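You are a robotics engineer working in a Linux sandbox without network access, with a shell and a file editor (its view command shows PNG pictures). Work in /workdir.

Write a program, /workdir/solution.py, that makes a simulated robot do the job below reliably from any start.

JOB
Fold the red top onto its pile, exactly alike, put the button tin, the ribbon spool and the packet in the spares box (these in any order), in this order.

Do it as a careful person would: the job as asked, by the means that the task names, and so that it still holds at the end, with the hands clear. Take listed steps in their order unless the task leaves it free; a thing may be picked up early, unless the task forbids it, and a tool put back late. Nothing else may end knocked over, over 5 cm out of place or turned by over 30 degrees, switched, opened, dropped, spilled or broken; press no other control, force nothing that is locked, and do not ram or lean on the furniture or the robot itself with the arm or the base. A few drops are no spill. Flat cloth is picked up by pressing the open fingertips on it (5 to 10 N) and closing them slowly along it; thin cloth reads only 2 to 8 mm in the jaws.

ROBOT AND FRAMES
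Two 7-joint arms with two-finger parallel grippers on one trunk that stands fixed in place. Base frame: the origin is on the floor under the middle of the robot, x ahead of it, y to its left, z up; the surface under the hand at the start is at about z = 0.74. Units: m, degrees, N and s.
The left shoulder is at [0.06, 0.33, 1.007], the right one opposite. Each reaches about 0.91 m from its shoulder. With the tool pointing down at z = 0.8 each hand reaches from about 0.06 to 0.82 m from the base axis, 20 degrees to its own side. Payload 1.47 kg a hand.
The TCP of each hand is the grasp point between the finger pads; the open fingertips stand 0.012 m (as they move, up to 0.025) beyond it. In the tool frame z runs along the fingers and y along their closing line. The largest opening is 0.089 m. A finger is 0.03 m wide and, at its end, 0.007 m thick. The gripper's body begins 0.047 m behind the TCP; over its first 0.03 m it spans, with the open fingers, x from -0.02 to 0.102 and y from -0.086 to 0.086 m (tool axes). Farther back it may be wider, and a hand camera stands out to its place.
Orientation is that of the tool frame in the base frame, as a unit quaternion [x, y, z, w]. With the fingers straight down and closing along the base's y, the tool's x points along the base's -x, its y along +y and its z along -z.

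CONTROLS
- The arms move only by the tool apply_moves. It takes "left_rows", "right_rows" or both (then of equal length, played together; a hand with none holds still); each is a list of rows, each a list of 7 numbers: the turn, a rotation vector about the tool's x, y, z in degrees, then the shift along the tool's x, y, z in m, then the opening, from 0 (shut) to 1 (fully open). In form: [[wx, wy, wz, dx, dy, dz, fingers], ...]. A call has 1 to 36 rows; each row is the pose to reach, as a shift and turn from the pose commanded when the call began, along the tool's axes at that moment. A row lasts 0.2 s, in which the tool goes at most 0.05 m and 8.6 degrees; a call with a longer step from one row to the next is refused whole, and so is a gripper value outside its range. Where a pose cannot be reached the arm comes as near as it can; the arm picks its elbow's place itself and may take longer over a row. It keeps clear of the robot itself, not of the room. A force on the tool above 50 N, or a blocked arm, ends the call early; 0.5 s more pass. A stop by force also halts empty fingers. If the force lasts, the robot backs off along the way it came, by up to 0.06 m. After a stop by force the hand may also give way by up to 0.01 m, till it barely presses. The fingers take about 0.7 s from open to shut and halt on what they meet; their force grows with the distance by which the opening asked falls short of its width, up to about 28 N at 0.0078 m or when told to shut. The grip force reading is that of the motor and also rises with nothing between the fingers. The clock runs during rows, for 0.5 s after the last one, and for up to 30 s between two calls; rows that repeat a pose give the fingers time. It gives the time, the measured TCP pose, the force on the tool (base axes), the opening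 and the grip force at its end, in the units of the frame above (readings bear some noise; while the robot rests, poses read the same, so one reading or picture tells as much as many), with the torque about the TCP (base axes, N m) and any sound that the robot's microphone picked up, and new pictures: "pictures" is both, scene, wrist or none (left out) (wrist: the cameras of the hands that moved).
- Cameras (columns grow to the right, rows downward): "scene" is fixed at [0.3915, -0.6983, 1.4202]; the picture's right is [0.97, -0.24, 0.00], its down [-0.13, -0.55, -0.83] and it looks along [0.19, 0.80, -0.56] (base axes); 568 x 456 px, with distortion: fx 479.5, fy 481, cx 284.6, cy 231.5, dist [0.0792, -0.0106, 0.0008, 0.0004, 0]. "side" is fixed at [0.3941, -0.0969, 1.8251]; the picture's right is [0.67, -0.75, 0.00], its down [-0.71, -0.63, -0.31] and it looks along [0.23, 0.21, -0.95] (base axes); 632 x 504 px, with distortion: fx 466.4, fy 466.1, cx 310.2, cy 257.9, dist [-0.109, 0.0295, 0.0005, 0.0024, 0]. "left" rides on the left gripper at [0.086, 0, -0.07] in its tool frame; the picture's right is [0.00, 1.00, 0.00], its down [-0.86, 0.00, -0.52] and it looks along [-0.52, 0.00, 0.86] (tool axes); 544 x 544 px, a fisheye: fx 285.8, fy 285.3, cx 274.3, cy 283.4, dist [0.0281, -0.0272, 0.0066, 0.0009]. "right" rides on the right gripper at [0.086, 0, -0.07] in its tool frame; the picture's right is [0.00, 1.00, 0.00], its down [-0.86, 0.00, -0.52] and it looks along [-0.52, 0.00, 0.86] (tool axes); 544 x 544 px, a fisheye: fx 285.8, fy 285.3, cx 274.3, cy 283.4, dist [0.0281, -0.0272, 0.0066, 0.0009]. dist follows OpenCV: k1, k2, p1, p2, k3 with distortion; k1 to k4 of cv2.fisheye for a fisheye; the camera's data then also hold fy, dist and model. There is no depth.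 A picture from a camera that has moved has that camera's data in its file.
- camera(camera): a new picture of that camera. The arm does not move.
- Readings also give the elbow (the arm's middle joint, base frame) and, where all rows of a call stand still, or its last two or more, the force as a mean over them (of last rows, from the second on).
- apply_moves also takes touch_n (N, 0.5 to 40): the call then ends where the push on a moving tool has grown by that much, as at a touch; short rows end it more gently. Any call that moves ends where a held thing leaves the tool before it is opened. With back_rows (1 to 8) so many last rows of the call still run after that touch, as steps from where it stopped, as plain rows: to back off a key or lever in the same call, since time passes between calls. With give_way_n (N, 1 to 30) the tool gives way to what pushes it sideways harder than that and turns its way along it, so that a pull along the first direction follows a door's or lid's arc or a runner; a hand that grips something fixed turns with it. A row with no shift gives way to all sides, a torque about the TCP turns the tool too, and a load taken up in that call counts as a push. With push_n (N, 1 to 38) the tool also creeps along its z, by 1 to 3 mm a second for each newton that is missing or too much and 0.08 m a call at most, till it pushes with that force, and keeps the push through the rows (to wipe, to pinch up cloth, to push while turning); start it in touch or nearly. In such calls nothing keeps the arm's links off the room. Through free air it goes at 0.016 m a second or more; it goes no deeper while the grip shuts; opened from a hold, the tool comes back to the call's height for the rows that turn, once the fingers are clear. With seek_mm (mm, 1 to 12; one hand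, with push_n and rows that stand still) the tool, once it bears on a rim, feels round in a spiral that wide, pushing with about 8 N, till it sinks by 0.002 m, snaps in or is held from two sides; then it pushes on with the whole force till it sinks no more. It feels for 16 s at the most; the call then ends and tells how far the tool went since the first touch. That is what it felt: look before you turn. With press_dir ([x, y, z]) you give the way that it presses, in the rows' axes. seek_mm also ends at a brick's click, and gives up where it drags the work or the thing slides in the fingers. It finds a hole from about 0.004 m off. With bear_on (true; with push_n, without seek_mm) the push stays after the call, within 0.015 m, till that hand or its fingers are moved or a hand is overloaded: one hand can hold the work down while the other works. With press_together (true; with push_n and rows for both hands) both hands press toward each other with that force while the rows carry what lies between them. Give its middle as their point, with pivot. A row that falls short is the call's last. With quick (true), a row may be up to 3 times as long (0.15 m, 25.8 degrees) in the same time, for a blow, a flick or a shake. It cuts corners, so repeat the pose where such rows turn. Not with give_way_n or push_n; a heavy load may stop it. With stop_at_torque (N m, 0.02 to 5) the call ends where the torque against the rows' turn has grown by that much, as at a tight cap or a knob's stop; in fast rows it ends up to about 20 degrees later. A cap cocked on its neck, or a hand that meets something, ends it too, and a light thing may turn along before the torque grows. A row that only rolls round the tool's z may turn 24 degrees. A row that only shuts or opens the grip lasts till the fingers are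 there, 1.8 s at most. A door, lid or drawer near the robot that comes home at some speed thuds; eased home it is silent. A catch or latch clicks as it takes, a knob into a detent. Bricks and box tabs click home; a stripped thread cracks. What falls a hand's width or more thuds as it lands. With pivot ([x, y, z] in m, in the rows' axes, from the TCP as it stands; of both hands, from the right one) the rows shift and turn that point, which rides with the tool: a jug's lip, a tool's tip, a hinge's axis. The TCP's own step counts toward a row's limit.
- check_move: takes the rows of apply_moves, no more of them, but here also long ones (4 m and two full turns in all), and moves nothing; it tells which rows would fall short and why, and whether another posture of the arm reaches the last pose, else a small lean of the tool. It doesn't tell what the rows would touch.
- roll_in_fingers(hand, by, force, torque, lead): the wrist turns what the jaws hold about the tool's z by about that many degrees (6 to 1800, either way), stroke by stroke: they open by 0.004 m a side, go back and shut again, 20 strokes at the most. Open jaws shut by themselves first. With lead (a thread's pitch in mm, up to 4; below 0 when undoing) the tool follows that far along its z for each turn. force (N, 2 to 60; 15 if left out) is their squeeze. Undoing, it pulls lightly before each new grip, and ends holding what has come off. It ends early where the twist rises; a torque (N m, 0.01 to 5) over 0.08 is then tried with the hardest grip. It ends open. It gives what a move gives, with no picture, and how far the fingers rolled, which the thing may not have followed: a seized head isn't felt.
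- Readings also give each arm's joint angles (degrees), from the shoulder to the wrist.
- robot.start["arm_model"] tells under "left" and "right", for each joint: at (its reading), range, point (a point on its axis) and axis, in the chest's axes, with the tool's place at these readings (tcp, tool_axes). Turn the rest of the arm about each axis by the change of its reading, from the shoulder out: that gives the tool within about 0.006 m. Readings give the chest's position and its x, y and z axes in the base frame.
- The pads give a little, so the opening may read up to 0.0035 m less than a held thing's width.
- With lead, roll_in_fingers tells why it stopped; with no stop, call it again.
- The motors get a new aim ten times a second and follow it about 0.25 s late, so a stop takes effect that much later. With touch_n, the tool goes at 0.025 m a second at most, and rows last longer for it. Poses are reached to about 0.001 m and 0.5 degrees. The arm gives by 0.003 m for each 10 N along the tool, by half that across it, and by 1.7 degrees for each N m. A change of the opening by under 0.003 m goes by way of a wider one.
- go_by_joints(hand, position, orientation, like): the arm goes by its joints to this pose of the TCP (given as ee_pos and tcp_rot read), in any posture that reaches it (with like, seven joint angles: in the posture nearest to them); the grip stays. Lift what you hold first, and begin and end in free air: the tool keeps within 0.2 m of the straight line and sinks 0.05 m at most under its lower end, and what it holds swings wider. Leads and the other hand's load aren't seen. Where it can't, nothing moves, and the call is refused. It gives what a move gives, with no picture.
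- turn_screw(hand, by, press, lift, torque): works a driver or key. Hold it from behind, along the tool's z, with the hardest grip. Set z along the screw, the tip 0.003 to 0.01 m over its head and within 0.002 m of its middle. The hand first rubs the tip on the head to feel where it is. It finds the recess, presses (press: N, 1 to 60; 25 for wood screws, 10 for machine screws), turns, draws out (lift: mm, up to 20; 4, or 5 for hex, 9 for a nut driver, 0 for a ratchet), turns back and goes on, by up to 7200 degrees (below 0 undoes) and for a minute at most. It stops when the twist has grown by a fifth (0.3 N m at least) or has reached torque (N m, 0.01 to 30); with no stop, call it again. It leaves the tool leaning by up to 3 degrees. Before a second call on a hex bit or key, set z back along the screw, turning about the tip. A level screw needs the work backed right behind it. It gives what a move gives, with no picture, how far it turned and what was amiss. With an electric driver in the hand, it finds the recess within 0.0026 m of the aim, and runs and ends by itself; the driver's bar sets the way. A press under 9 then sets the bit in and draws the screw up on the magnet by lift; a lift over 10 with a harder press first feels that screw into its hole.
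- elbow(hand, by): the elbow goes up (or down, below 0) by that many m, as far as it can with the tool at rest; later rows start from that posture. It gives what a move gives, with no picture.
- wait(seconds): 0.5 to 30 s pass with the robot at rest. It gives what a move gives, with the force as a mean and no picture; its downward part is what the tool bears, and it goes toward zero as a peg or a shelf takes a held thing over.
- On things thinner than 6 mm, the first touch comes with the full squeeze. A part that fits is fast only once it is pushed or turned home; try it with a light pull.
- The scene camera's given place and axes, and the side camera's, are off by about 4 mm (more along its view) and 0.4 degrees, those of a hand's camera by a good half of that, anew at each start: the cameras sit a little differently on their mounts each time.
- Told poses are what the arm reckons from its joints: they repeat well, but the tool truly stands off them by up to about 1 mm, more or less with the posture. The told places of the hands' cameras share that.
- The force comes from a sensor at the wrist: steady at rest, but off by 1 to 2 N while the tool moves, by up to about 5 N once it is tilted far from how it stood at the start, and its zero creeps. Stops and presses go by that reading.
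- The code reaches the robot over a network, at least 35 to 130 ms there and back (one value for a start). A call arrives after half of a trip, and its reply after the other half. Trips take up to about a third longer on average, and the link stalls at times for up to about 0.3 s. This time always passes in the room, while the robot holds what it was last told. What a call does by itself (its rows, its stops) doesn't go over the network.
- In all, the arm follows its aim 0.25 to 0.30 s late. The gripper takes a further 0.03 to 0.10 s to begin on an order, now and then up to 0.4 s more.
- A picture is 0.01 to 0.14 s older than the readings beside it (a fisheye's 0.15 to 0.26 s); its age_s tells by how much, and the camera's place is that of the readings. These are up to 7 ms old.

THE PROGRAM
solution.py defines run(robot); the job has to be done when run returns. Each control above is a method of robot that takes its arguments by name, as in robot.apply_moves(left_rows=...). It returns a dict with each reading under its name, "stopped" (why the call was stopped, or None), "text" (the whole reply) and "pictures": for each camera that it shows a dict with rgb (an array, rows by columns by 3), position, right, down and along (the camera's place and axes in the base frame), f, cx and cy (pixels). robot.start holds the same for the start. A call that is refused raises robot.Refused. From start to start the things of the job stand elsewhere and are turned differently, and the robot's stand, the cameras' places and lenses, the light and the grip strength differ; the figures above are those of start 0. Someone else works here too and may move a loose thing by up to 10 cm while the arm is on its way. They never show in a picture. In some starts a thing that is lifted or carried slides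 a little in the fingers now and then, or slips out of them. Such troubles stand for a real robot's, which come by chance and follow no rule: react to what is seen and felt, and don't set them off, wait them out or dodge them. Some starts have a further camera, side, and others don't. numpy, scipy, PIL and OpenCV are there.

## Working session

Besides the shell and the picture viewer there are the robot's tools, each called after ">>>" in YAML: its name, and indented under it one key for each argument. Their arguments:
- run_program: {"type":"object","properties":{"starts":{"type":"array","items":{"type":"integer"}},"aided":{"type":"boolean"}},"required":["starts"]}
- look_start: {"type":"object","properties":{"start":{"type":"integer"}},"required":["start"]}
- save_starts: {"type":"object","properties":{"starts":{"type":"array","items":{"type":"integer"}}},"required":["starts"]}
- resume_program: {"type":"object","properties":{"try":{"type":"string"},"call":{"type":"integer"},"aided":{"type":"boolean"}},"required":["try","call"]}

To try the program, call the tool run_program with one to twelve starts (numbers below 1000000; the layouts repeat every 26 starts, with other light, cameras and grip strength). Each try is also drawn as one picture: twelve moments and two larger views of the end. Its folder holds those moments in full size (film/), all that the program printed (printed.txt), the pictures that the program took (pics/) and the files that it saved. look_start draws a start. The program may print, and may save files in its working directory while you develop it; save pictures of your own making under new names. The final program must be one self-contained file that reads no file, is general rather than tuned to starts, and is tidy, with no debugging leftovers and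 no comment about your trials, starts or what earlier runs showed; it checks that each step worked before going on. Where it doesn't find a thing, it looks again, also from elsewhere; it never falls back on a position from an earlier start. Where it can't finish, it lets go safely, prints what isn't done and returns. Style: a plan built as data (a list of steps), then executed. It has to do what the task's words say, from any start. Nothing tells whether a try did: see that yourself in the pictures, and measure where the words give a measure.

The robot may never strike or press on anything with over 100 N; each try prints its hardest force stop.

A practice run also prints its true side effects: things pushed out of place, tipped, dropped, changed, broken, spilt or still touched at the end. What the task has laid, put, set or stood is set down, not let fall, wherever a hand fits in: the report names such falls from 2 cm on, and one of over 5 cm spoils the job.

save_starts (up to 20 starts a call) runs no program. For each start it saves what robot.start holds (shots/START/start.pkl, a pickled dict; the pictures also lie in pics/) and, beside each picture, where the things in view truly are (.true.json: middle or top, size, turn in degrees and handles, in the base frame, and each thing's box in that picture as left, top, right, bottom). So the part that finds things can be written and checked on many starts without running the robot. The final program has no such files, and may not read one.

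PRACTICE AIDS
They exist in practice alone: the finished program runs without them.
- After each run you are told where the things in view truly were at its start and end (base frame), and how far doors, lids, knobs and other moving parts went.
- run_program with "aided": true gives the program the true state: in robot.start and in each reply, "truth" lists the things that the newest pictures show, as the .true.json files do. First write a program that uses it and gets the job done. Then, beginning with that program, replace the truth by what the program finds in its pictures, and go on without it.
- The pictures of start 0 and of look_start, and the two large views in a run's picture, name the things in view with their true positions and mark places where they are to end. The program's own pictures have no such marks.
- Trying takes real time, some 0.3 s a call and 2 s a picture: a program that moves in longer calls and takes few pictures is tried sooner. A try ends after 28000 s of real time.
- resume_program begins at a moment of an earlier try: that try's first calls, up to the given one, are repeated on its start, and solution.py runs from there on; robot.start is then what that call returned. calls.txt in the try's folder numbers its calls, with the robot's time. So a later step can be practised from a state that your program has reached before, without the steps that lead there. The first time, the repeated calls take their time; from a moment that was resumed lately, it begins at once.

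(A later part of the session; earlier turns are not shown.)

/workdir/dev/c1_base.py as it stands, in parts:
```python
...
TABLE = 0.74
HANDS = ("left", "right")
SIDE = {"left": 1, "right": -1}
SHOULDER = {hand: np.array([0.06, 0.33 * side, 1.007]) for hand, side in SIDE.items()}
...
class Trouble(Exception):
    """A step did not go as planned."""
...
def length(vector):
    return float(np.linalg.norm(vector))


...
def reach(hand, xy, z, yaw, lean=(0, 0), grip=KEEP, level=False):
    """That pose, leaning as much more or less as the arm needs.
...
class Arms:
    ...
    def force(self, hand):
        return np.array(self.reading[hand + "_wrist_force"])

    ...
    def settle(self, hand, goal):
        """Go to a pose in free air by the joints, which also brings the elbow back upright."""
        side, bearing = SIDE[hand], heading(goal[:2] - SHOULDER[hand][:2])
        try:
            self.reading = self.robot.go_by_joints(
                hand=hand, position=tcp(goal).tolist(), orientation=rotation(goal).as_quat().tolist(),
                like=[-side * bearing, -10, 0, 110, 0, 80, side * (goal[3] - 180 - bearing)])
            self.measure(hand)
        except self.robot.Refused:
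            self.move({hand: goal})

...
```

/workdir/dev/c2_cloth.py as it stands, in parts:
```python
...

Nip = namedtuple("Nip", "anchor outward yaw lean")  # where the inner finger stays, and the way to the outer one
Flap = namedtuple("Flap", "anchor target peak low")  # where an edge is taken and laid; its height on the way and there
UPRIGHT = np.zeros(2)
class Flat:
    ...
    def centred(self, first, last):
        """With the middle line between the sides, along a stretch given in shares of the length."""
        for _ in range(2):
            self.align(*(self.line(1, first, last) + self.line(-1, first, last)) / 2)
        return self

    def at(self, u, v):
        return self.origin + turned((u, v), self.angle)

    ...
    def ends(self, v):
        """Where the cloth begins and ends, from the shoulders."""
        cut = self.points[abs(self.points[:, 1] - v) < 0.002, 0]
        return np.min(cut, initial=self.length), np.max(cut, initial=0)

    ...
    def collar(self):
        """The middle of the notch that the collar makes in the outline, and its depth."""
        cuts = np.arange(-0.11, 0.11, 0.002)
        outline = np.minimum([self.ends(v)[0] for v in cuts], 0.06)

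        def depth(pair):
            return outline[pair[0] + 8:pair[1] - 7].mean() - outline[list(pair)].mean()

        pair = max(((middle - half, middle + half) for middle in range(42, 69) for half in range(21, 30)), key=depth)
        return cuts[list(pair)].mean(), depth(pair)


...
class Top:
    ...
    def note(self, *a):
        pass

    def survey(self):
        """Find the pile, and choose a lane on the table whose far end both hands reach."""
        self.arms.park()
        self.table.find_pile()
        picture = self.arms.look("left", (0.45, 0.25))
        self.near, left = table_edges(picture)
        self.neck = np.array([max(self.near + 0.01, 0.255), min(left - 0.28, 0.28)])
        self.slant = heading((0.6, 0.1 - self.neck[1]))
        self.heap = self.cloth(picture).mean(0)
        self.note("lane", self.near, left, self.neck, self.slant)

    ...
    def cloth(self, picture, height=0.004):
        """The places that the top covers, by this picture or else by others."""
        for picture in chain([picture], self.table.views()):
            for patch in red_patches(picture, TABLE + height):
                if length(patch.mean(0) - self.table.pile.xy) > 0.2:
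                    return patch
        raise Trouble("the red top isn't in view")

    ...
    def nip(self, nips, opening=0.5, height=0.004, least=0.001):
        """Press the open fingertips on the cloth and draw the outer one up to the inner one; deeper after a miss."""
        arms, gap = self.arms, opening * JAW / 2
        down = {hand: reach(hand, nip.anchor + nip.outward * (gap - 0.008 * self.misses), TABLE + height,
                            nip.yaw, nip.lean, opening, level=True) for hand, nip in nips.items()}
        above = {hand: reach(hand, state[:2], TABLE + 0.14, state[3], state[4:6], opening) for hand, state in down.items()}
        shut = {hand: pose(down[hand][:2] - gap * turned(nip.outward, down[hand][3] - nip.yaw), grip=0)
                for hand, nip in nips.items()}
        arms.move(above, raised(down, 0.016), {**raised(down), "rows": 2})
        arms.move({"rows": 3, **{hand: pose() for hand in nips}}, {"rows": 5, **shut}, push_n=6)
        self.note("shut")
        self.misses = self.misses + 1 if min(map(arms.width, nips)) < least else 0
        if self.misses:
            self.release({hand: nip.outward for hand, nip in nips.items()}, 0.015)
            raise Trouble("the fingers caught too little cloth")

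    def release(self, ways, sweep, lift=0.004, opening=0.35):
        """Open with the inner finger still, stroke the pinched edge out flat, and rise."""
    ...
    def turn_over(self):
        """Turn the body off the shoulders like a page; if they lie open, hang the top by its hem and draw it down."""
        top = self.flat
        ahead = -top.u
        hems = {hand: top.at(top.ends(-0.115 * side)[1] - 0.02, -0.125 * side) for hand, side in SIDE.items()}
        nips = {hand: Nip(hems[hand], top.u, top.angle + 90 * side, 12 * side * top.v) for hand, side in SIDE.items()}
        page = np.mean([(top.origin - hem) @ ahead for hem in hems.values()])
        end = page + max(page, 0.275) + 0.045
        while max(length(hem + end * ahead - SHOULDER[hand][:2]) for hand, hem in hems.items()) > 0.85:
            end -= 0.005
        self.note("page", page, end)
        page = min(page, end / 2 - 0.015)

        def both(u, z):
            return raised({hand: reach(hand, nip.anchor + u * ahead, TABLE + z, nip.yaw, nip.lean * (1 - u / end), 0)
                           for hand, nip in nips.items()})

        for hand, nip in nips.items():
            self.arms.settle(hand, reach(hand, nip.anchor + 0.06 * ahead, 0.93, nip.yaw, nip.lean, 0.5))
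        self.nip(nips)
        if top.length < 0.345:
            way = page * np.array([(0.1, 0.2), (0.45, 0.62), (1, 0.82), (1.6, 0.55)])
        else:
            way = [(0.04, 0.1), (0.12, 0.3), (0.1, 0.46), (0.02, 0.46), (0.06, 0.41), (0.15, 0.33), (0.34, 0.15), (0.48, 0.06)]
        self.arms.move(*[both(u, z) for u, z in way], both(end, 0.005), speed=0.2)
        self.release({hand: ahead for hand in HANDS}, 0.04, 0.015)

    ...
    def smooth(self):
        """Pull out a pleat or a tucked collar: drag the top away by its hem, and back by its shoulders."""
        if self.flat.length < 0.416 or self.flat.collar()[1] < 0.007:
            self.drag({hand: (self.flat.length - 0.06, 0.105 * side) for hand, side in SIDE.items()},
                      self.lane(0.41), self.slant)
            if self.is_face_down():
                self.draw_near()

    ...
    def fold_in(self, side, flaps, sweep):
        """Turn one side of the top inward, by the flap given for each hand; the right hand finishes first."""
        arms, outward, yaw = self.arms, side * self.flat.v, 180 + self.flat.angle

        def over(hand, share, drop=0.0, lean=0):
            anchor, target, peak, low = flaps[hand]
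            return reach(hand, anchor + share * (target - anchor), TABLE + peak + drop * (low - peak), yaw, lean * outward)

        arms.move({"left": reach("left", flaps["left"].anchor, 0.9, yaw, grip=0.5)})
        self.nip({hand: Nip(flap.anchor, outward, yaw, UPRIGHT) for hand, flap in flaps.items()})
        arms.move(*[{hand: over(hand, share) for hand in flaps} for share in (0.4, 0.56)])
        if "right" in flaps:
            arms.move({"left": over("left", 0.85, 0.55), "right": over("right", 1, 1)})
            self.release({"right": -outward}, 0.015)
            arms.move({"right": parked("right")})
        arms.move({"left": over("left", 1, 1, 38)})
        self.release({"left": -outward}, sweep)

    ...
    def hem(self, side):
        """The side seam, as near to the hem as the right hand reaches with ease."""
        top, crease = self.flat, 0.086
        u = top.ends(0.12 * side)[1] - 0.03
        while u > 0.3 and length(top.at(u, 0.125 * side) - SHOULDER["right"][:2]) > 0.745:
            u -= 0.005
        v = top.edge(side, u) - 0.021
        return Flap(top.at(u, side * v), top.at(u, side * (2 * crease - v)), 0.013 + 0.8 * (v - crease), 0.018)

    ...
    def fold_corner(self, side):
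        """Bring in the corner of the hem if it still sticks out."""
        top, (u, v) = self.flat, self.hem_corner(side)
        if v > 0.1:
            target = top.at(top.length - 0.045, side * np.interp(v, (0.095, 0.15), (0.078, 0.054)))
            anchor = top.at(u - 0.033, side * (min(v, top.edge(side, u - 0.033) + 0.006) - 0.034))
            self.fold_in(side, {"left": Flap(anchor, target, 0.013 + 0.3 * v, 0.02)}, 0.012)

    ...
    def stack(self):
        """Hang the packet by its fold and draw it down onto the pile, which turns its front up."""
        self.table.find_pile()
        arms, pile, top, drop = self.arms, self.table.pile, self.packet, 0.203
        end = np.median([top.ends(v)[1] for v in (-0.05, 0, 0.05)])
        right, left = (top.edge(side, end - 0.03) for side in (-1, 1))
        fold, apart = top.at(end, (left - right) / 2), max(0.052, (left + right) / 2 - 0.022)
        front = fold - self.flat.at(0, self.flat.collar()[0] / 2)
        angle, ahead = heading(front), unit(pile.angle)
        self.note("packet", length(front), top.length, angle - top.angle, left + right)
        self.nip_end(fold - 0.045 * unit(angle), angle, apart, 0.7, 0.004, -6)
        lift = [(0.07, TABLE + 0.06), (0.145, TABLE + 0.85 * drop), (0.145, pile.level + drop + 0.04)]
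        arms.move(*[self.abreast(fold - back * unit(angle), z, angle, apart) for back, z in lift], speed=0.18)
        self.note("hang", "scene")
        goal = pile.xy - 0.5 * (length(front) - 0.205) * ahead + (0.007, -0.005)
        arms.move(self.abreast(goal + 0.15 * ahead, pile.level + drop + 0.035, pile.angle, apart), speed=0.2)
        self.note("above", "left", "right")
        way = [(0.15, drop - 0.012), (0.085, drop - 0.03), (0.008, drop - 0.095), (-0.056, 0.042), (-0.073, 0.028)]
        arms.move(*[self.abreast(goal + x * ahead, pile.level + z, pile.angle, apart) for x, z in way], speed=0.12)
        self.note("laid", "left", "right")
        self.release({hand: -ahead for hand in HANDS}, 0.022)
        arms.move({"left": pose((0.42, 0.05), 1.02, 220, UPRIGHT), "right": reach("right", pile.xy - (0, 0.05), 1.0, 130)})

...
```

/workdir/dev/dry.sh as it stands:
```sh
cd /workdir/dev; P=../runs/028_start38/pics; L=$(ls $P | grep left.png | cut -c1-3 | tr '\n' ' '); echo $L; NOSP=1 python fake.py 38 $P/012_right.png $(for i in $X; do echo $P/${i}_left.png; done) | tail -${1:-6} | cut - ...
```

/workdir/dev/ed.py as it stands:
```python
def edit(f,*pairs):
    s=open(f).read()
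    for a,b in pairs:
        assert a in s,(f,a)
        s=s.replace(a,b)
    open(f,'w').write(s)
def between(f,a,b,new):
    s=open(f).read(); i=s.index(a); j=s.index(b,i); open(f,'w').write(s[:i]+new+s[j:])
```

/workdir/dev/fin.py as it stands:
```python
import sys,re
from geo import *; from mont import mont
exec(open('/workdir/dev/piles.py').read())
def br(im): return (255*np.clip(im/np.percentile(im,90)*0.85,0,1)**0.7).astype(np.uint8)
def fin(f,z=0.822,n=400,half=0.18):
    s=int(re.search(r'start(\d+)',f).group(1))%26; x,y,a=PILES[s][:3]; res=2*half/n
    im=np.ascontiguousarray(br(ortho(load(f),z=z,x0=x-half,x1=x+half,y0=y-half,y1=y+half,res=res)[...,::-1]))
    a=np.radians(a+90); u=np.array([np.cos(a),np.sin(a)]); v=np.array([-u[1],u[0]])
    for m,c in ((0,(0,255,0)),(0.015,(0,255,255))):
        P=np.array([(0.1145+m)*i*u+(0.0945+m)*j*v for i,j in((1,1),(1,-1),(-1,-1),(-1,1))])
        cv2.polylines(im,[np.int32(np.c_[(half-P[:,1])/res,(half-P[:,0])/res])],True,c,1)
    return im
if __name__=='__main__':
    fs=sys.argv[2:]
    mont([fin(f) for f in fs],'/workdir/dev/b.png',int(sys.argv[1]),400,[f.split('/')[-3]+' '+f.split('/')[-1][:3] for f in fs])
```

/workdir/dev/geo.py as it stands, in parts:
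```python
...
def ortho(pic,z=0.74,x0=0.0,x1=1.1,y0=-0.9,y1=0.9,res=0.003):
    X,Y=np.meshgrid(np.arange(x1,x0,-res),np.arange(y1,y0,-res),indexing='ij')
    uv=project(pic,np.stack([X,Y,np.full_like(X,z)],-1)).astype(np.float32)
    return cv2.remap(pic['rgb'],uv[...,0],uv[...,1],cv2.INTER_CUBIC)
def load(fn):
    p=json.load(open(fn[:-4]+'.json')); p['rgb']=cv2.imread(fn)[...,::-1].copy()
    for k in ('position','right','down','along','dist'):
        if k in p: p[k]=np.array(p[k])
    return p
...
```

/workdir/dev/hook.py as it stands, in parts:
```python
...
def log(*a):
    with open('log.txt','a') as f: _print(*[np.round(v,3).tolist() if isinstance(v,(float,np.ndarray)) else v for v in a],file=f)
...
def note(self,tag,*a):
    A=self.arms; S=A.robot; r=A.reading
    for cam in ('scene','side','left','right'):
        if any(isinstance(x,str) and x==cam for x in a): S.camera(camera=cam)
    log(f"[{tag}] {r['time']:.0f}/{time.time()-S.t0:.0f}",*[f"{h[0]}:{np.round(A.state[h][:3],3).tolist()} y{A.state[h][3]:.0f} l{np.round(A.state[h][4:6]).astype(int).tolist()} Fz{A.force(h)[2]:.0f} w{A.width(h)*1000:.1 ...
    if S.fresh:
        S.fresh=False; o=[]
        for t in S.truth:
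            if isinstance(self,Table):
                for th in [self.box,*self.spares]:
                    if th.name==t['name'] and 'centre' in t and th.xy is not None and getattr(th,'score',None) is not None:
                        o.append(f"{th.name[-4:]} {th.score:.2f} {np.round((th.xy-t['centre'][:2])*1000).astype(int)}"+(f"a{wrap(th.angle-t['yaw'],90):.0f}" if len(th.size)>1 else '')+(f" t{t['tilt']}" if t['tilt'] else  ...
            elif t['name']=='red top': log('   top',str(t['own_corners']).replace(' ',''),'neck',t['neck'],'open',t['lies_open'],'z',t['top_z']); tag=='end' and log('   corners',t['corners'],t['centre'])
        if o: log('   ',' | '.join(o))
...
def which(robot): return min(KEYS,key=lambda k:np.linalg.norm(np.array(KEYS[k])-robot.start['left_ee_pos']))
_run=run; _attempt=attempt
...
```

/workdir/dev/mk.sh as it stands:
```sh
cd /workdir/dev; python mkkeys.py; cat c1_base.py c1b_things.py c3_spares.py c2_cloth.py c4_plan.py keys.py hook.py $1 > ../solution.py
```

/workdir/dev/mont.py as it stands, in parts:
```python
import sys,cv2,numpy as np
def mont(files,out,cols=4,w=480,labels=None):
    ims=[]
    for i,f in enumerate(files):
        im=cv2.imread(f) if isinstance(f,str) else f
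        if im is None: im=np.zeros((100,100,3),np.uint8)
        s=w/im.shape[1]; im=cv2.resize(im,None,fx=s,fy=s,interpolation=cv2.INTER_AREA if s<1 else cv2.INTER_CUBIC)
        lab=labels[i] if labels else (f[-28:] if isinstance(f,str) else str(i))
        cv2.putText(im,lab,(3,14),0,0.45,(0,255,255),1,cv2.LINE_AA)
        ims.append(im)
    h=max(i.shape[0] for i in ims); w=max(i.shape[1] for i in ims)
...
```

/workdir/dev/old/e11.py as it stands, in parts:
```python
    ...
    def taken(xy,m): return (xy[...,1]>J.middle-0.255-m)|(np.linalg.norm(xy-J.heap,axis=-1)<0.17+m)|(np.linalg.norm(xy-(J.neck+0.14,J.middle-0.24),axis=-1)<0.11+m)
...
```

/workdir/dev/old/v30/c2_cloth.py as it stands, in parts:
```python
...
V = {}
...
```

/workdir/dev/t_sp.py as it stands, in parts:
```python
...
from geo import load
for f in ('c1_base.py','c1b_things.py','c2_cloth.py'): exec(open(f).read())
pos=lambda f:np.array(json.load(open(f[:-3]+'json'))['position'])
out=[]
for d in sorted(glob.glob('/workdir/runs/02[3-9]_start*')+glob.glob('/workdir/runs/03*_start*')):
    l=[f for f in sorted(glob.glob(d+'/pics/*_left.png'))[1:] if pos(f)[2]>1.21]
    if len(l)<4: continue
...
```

View /workdir/dev/a.png

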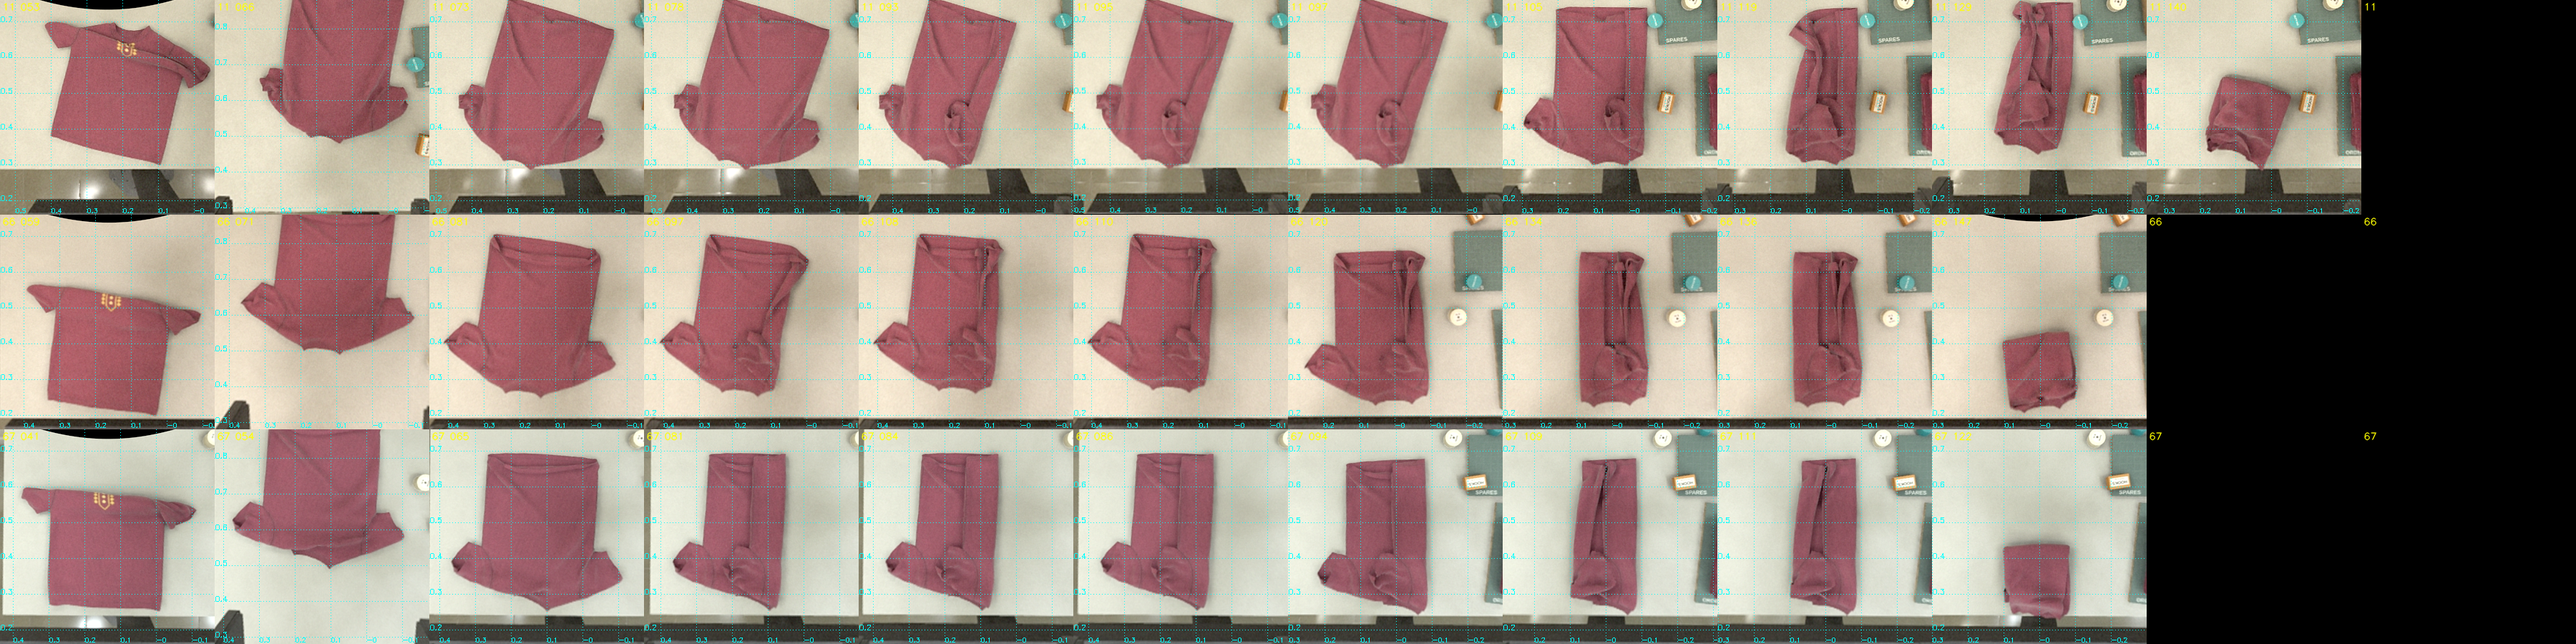

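```bash
cd /workdir/dev; cat > t_c2.py <<'E'
import glob,json,re,sys
from geo import *
from mont import mont
from fin import br
G={}
for f in ('c1_base.py','c1b_things.py','c2_cloth.py'): exec(open(f).read(),G)
pos=lambda f:np.array(json.load(open(f[:-3]+'json'))['position'])
out=[]
for d in sorted(glob.glob('/workdir/runs/02[7-9]_start*')+glob.glob('/workdir/runs/03*_start*')):
    l=[f for f in sorted(glob.glob(d+'/pics/*_left.png'))[1:] if pos(f)[2]>1.21]
    if len(l)<6: continue
    near,left=G['table_edges'](load(l[0])); slant=G['heading']((0.6,0.1-min(left-0.28,0.28)))
    f=[f for f in l[3:] if abs(pos(f)[0]-0.586)<0.005]
    if not f: continue
    f=f[0]; p=load(f)
    top=G['Flat'](G['red_patches'](p)[0],slant).centred(0.55,0.85)
    c,dep=top.collar(); o=top.origin
    out.append((dep,f"{d.split('/')[-1].replace('start','')} d{dep*1000:.1f} c{c*1000:.0f} L{top.length*1000:.0f}",br(ortho(p,z=0.745,x0=o[0]-0.04,x1=o[0]+0.48,y0=o[1]-0.29,y1=o[1]+0.23,res=0.52/225)[...,::-1])))
out.sort(key=lambda t:t[0]); out=out[:40]
mont([o[2] for o in out],'a.png',8,225,[o[1] for o in out])
E
python t_c2.py
```

```text
(no output)
```

View /workdir/dev/a.png

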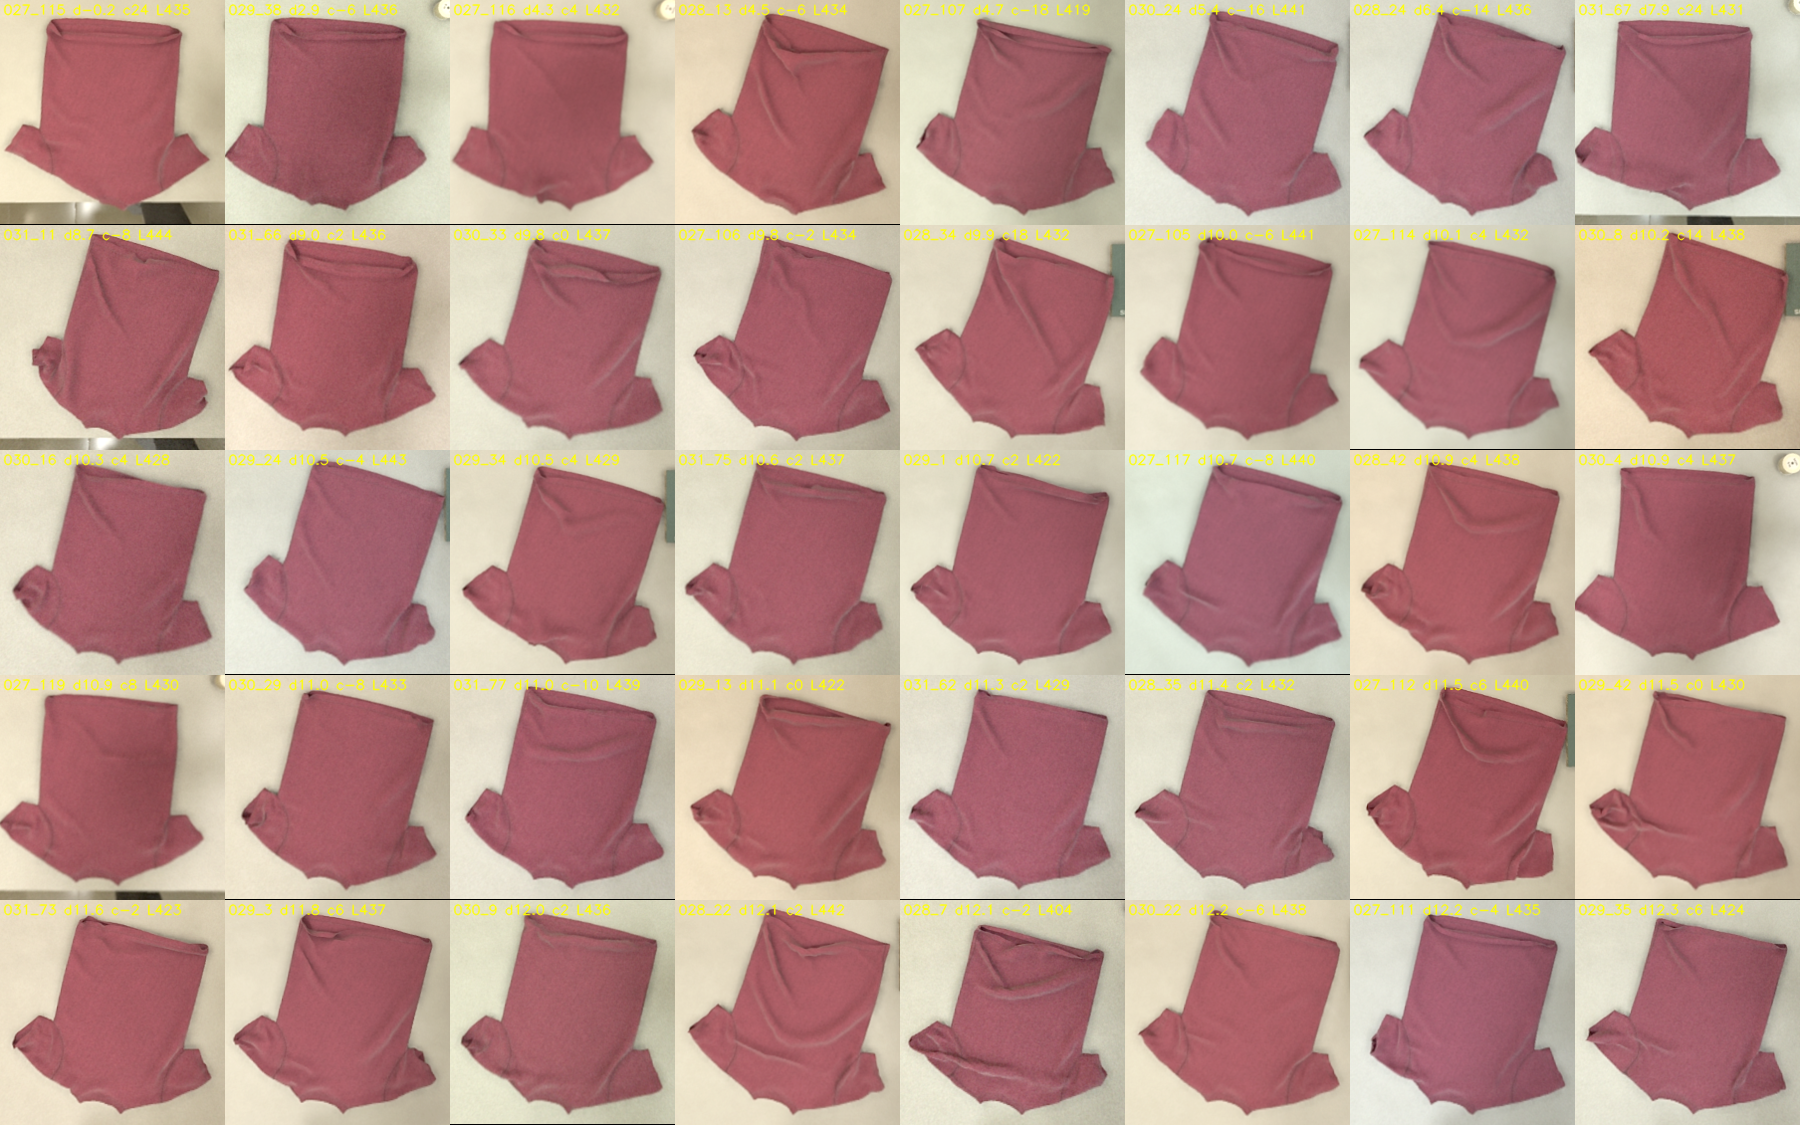

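```bash
cd /workdir/dev; python - <<'E'
from ed import *
edit('c2_cloth.py',
('Nip = namedtuple','V = {}\nNip = namedtuple'),
('''            raise Trouble("the fingers caught too little cloth")
''','''            raise Trouble("the fingers caught too little cloth")
        return down
'''),
('''            return reach(hand, anchor + share * (target - anchor), TABLE + peak + drop * (low - peak), yaw, lean * outward)
''','''            return reach(hand, anchor + share * (target - anchor), TABLE + peak + drop * (low - peak),
                         yaw + (1 - 2 * share) * (taken[hand][3] - yaw), lean * outward)
'''),
('''        self.nip({hand: Nip(flap.anchor, outward''','''        taken = self.nip({hand: Nip(flap.anchor, outward'''),
('''        """Turn one side of the top inward, by the flap given for each hand; the right hand finishes first."""
''','''        """Turn one side inward, by the flap given for each hand. A slanted pinch is mirrored in the crease."""
'''),
('''        u = top.ends(0.12 * side)[1] - 0.03
        while u > 0.3 and length(top.at(u, 0.125 * side) - SHOULDER["right"][:2]) > 0.745:
            u -= 0.005
''','''        u = top.ends(0.12 * side)[1] - 0.03
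        u -= np.clip(1.3 * (length(top.at(u, 0.125 * side) - SHOULDER["right"][:2]) - 0.748), 0, V['most'])
'''),
("target = top.at(top.length - 0.045, side","target = top.at(min(u, top.length - 0.045), side"),
("self.flat.collar()[1] < 0.007:","self.flat.collar()[1] < 0.0088:"),
('''        return cuts[list(pair)].mean(), depth(pair)
''','''        return cuts[list(pair)].mean() * (depth(pair) > 0.0085), depth(pair)
'''),
('''"""The middle of the notch that the collar makes in the outline, and its depth."""''','''"""The middle of the notch that the collar makes in the outline, if that is clear, and its depth."""'''),
("top.ends(-0.115 * side)[1] - 0.02, -0.125 * side)","top.ends(-0.125 * side)[1] - V['hb'], -V['hv'] * side)"),
("nip.anchor + u * ahead, TABLE + z,","nip.anchor + u * ahead - V['st'] * SIDE[hand] * top.v, TABLE + z,"),
("+ (0.007, -0.005)","+ (0.006, -0.004)"),
)
edit('c2_cloth.py',('''        self.note("laid", "left", "right")
''',''),('''        self.note("above", "left", "right")
''',''))
edit('c2_cloth.py',('''        self.release({hand: ahead for hand in HANDS}, 0.04, 0.015)''','''        self.note("pull", self.arms.force("left"), self.arms.force("right"), "scene", "left", "right")
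        self.release({hand: ahead for hand in HANDS}, 0.04, 0.015)'''))
E
cat > e26.py <<'E'
V.update(most=0.055)
A=dict(hv=0.142,hb=0.02,st=0);B=dict(hv=0.142,hb=0.02,st=0.005);C=dict(hv=0.125,hb=0.02,st=0.006)
VAR={8:A,34:B,11:C,37:B,24:A,50:B,22:C,20:A,46:C,41:B,13:C,38:A}
_plan=plan
def plan(arms): return _plan(arms)[:-6]
def main(robot):
    s=which(robot); V.update(VAR.get(s,A)); log(s,V); _run(robot)
E
sed -i "s/for cam in ('scene','side','left','right'):/for cam in ('scene','side'): #X/" hook.py; sh mk.sh e26.py; X="014 037 057 069 078 081 091 091 091 100 111 112 124" sh dry.sh 4 | cut -c1-150; sed -i "s/for cam in ('scene','side'): #X/for cam in ('scene','side','left','right'):/" hook.py; sh mk.sh e26.py
```

```text
000 007 014 037 057 069 078 081 091 100 111 112 113 124
[side] 109/0 [0.265, 0.149] -3.989 [0.0, 0.015] [[0.083, 0.082, 0.083, 0.084, 0.084], [0.163, 0.226, 0.146, 0.146, 0.147]]
[side] 110/1 [0.265, 0.149] -3.987 [0.0, 0.015] [[0.083, 0.082, 0.083, 0.084, 0.085], [0.162, 0.226, 0.145, 0.146, 0.146]]
PRINT All done.
```

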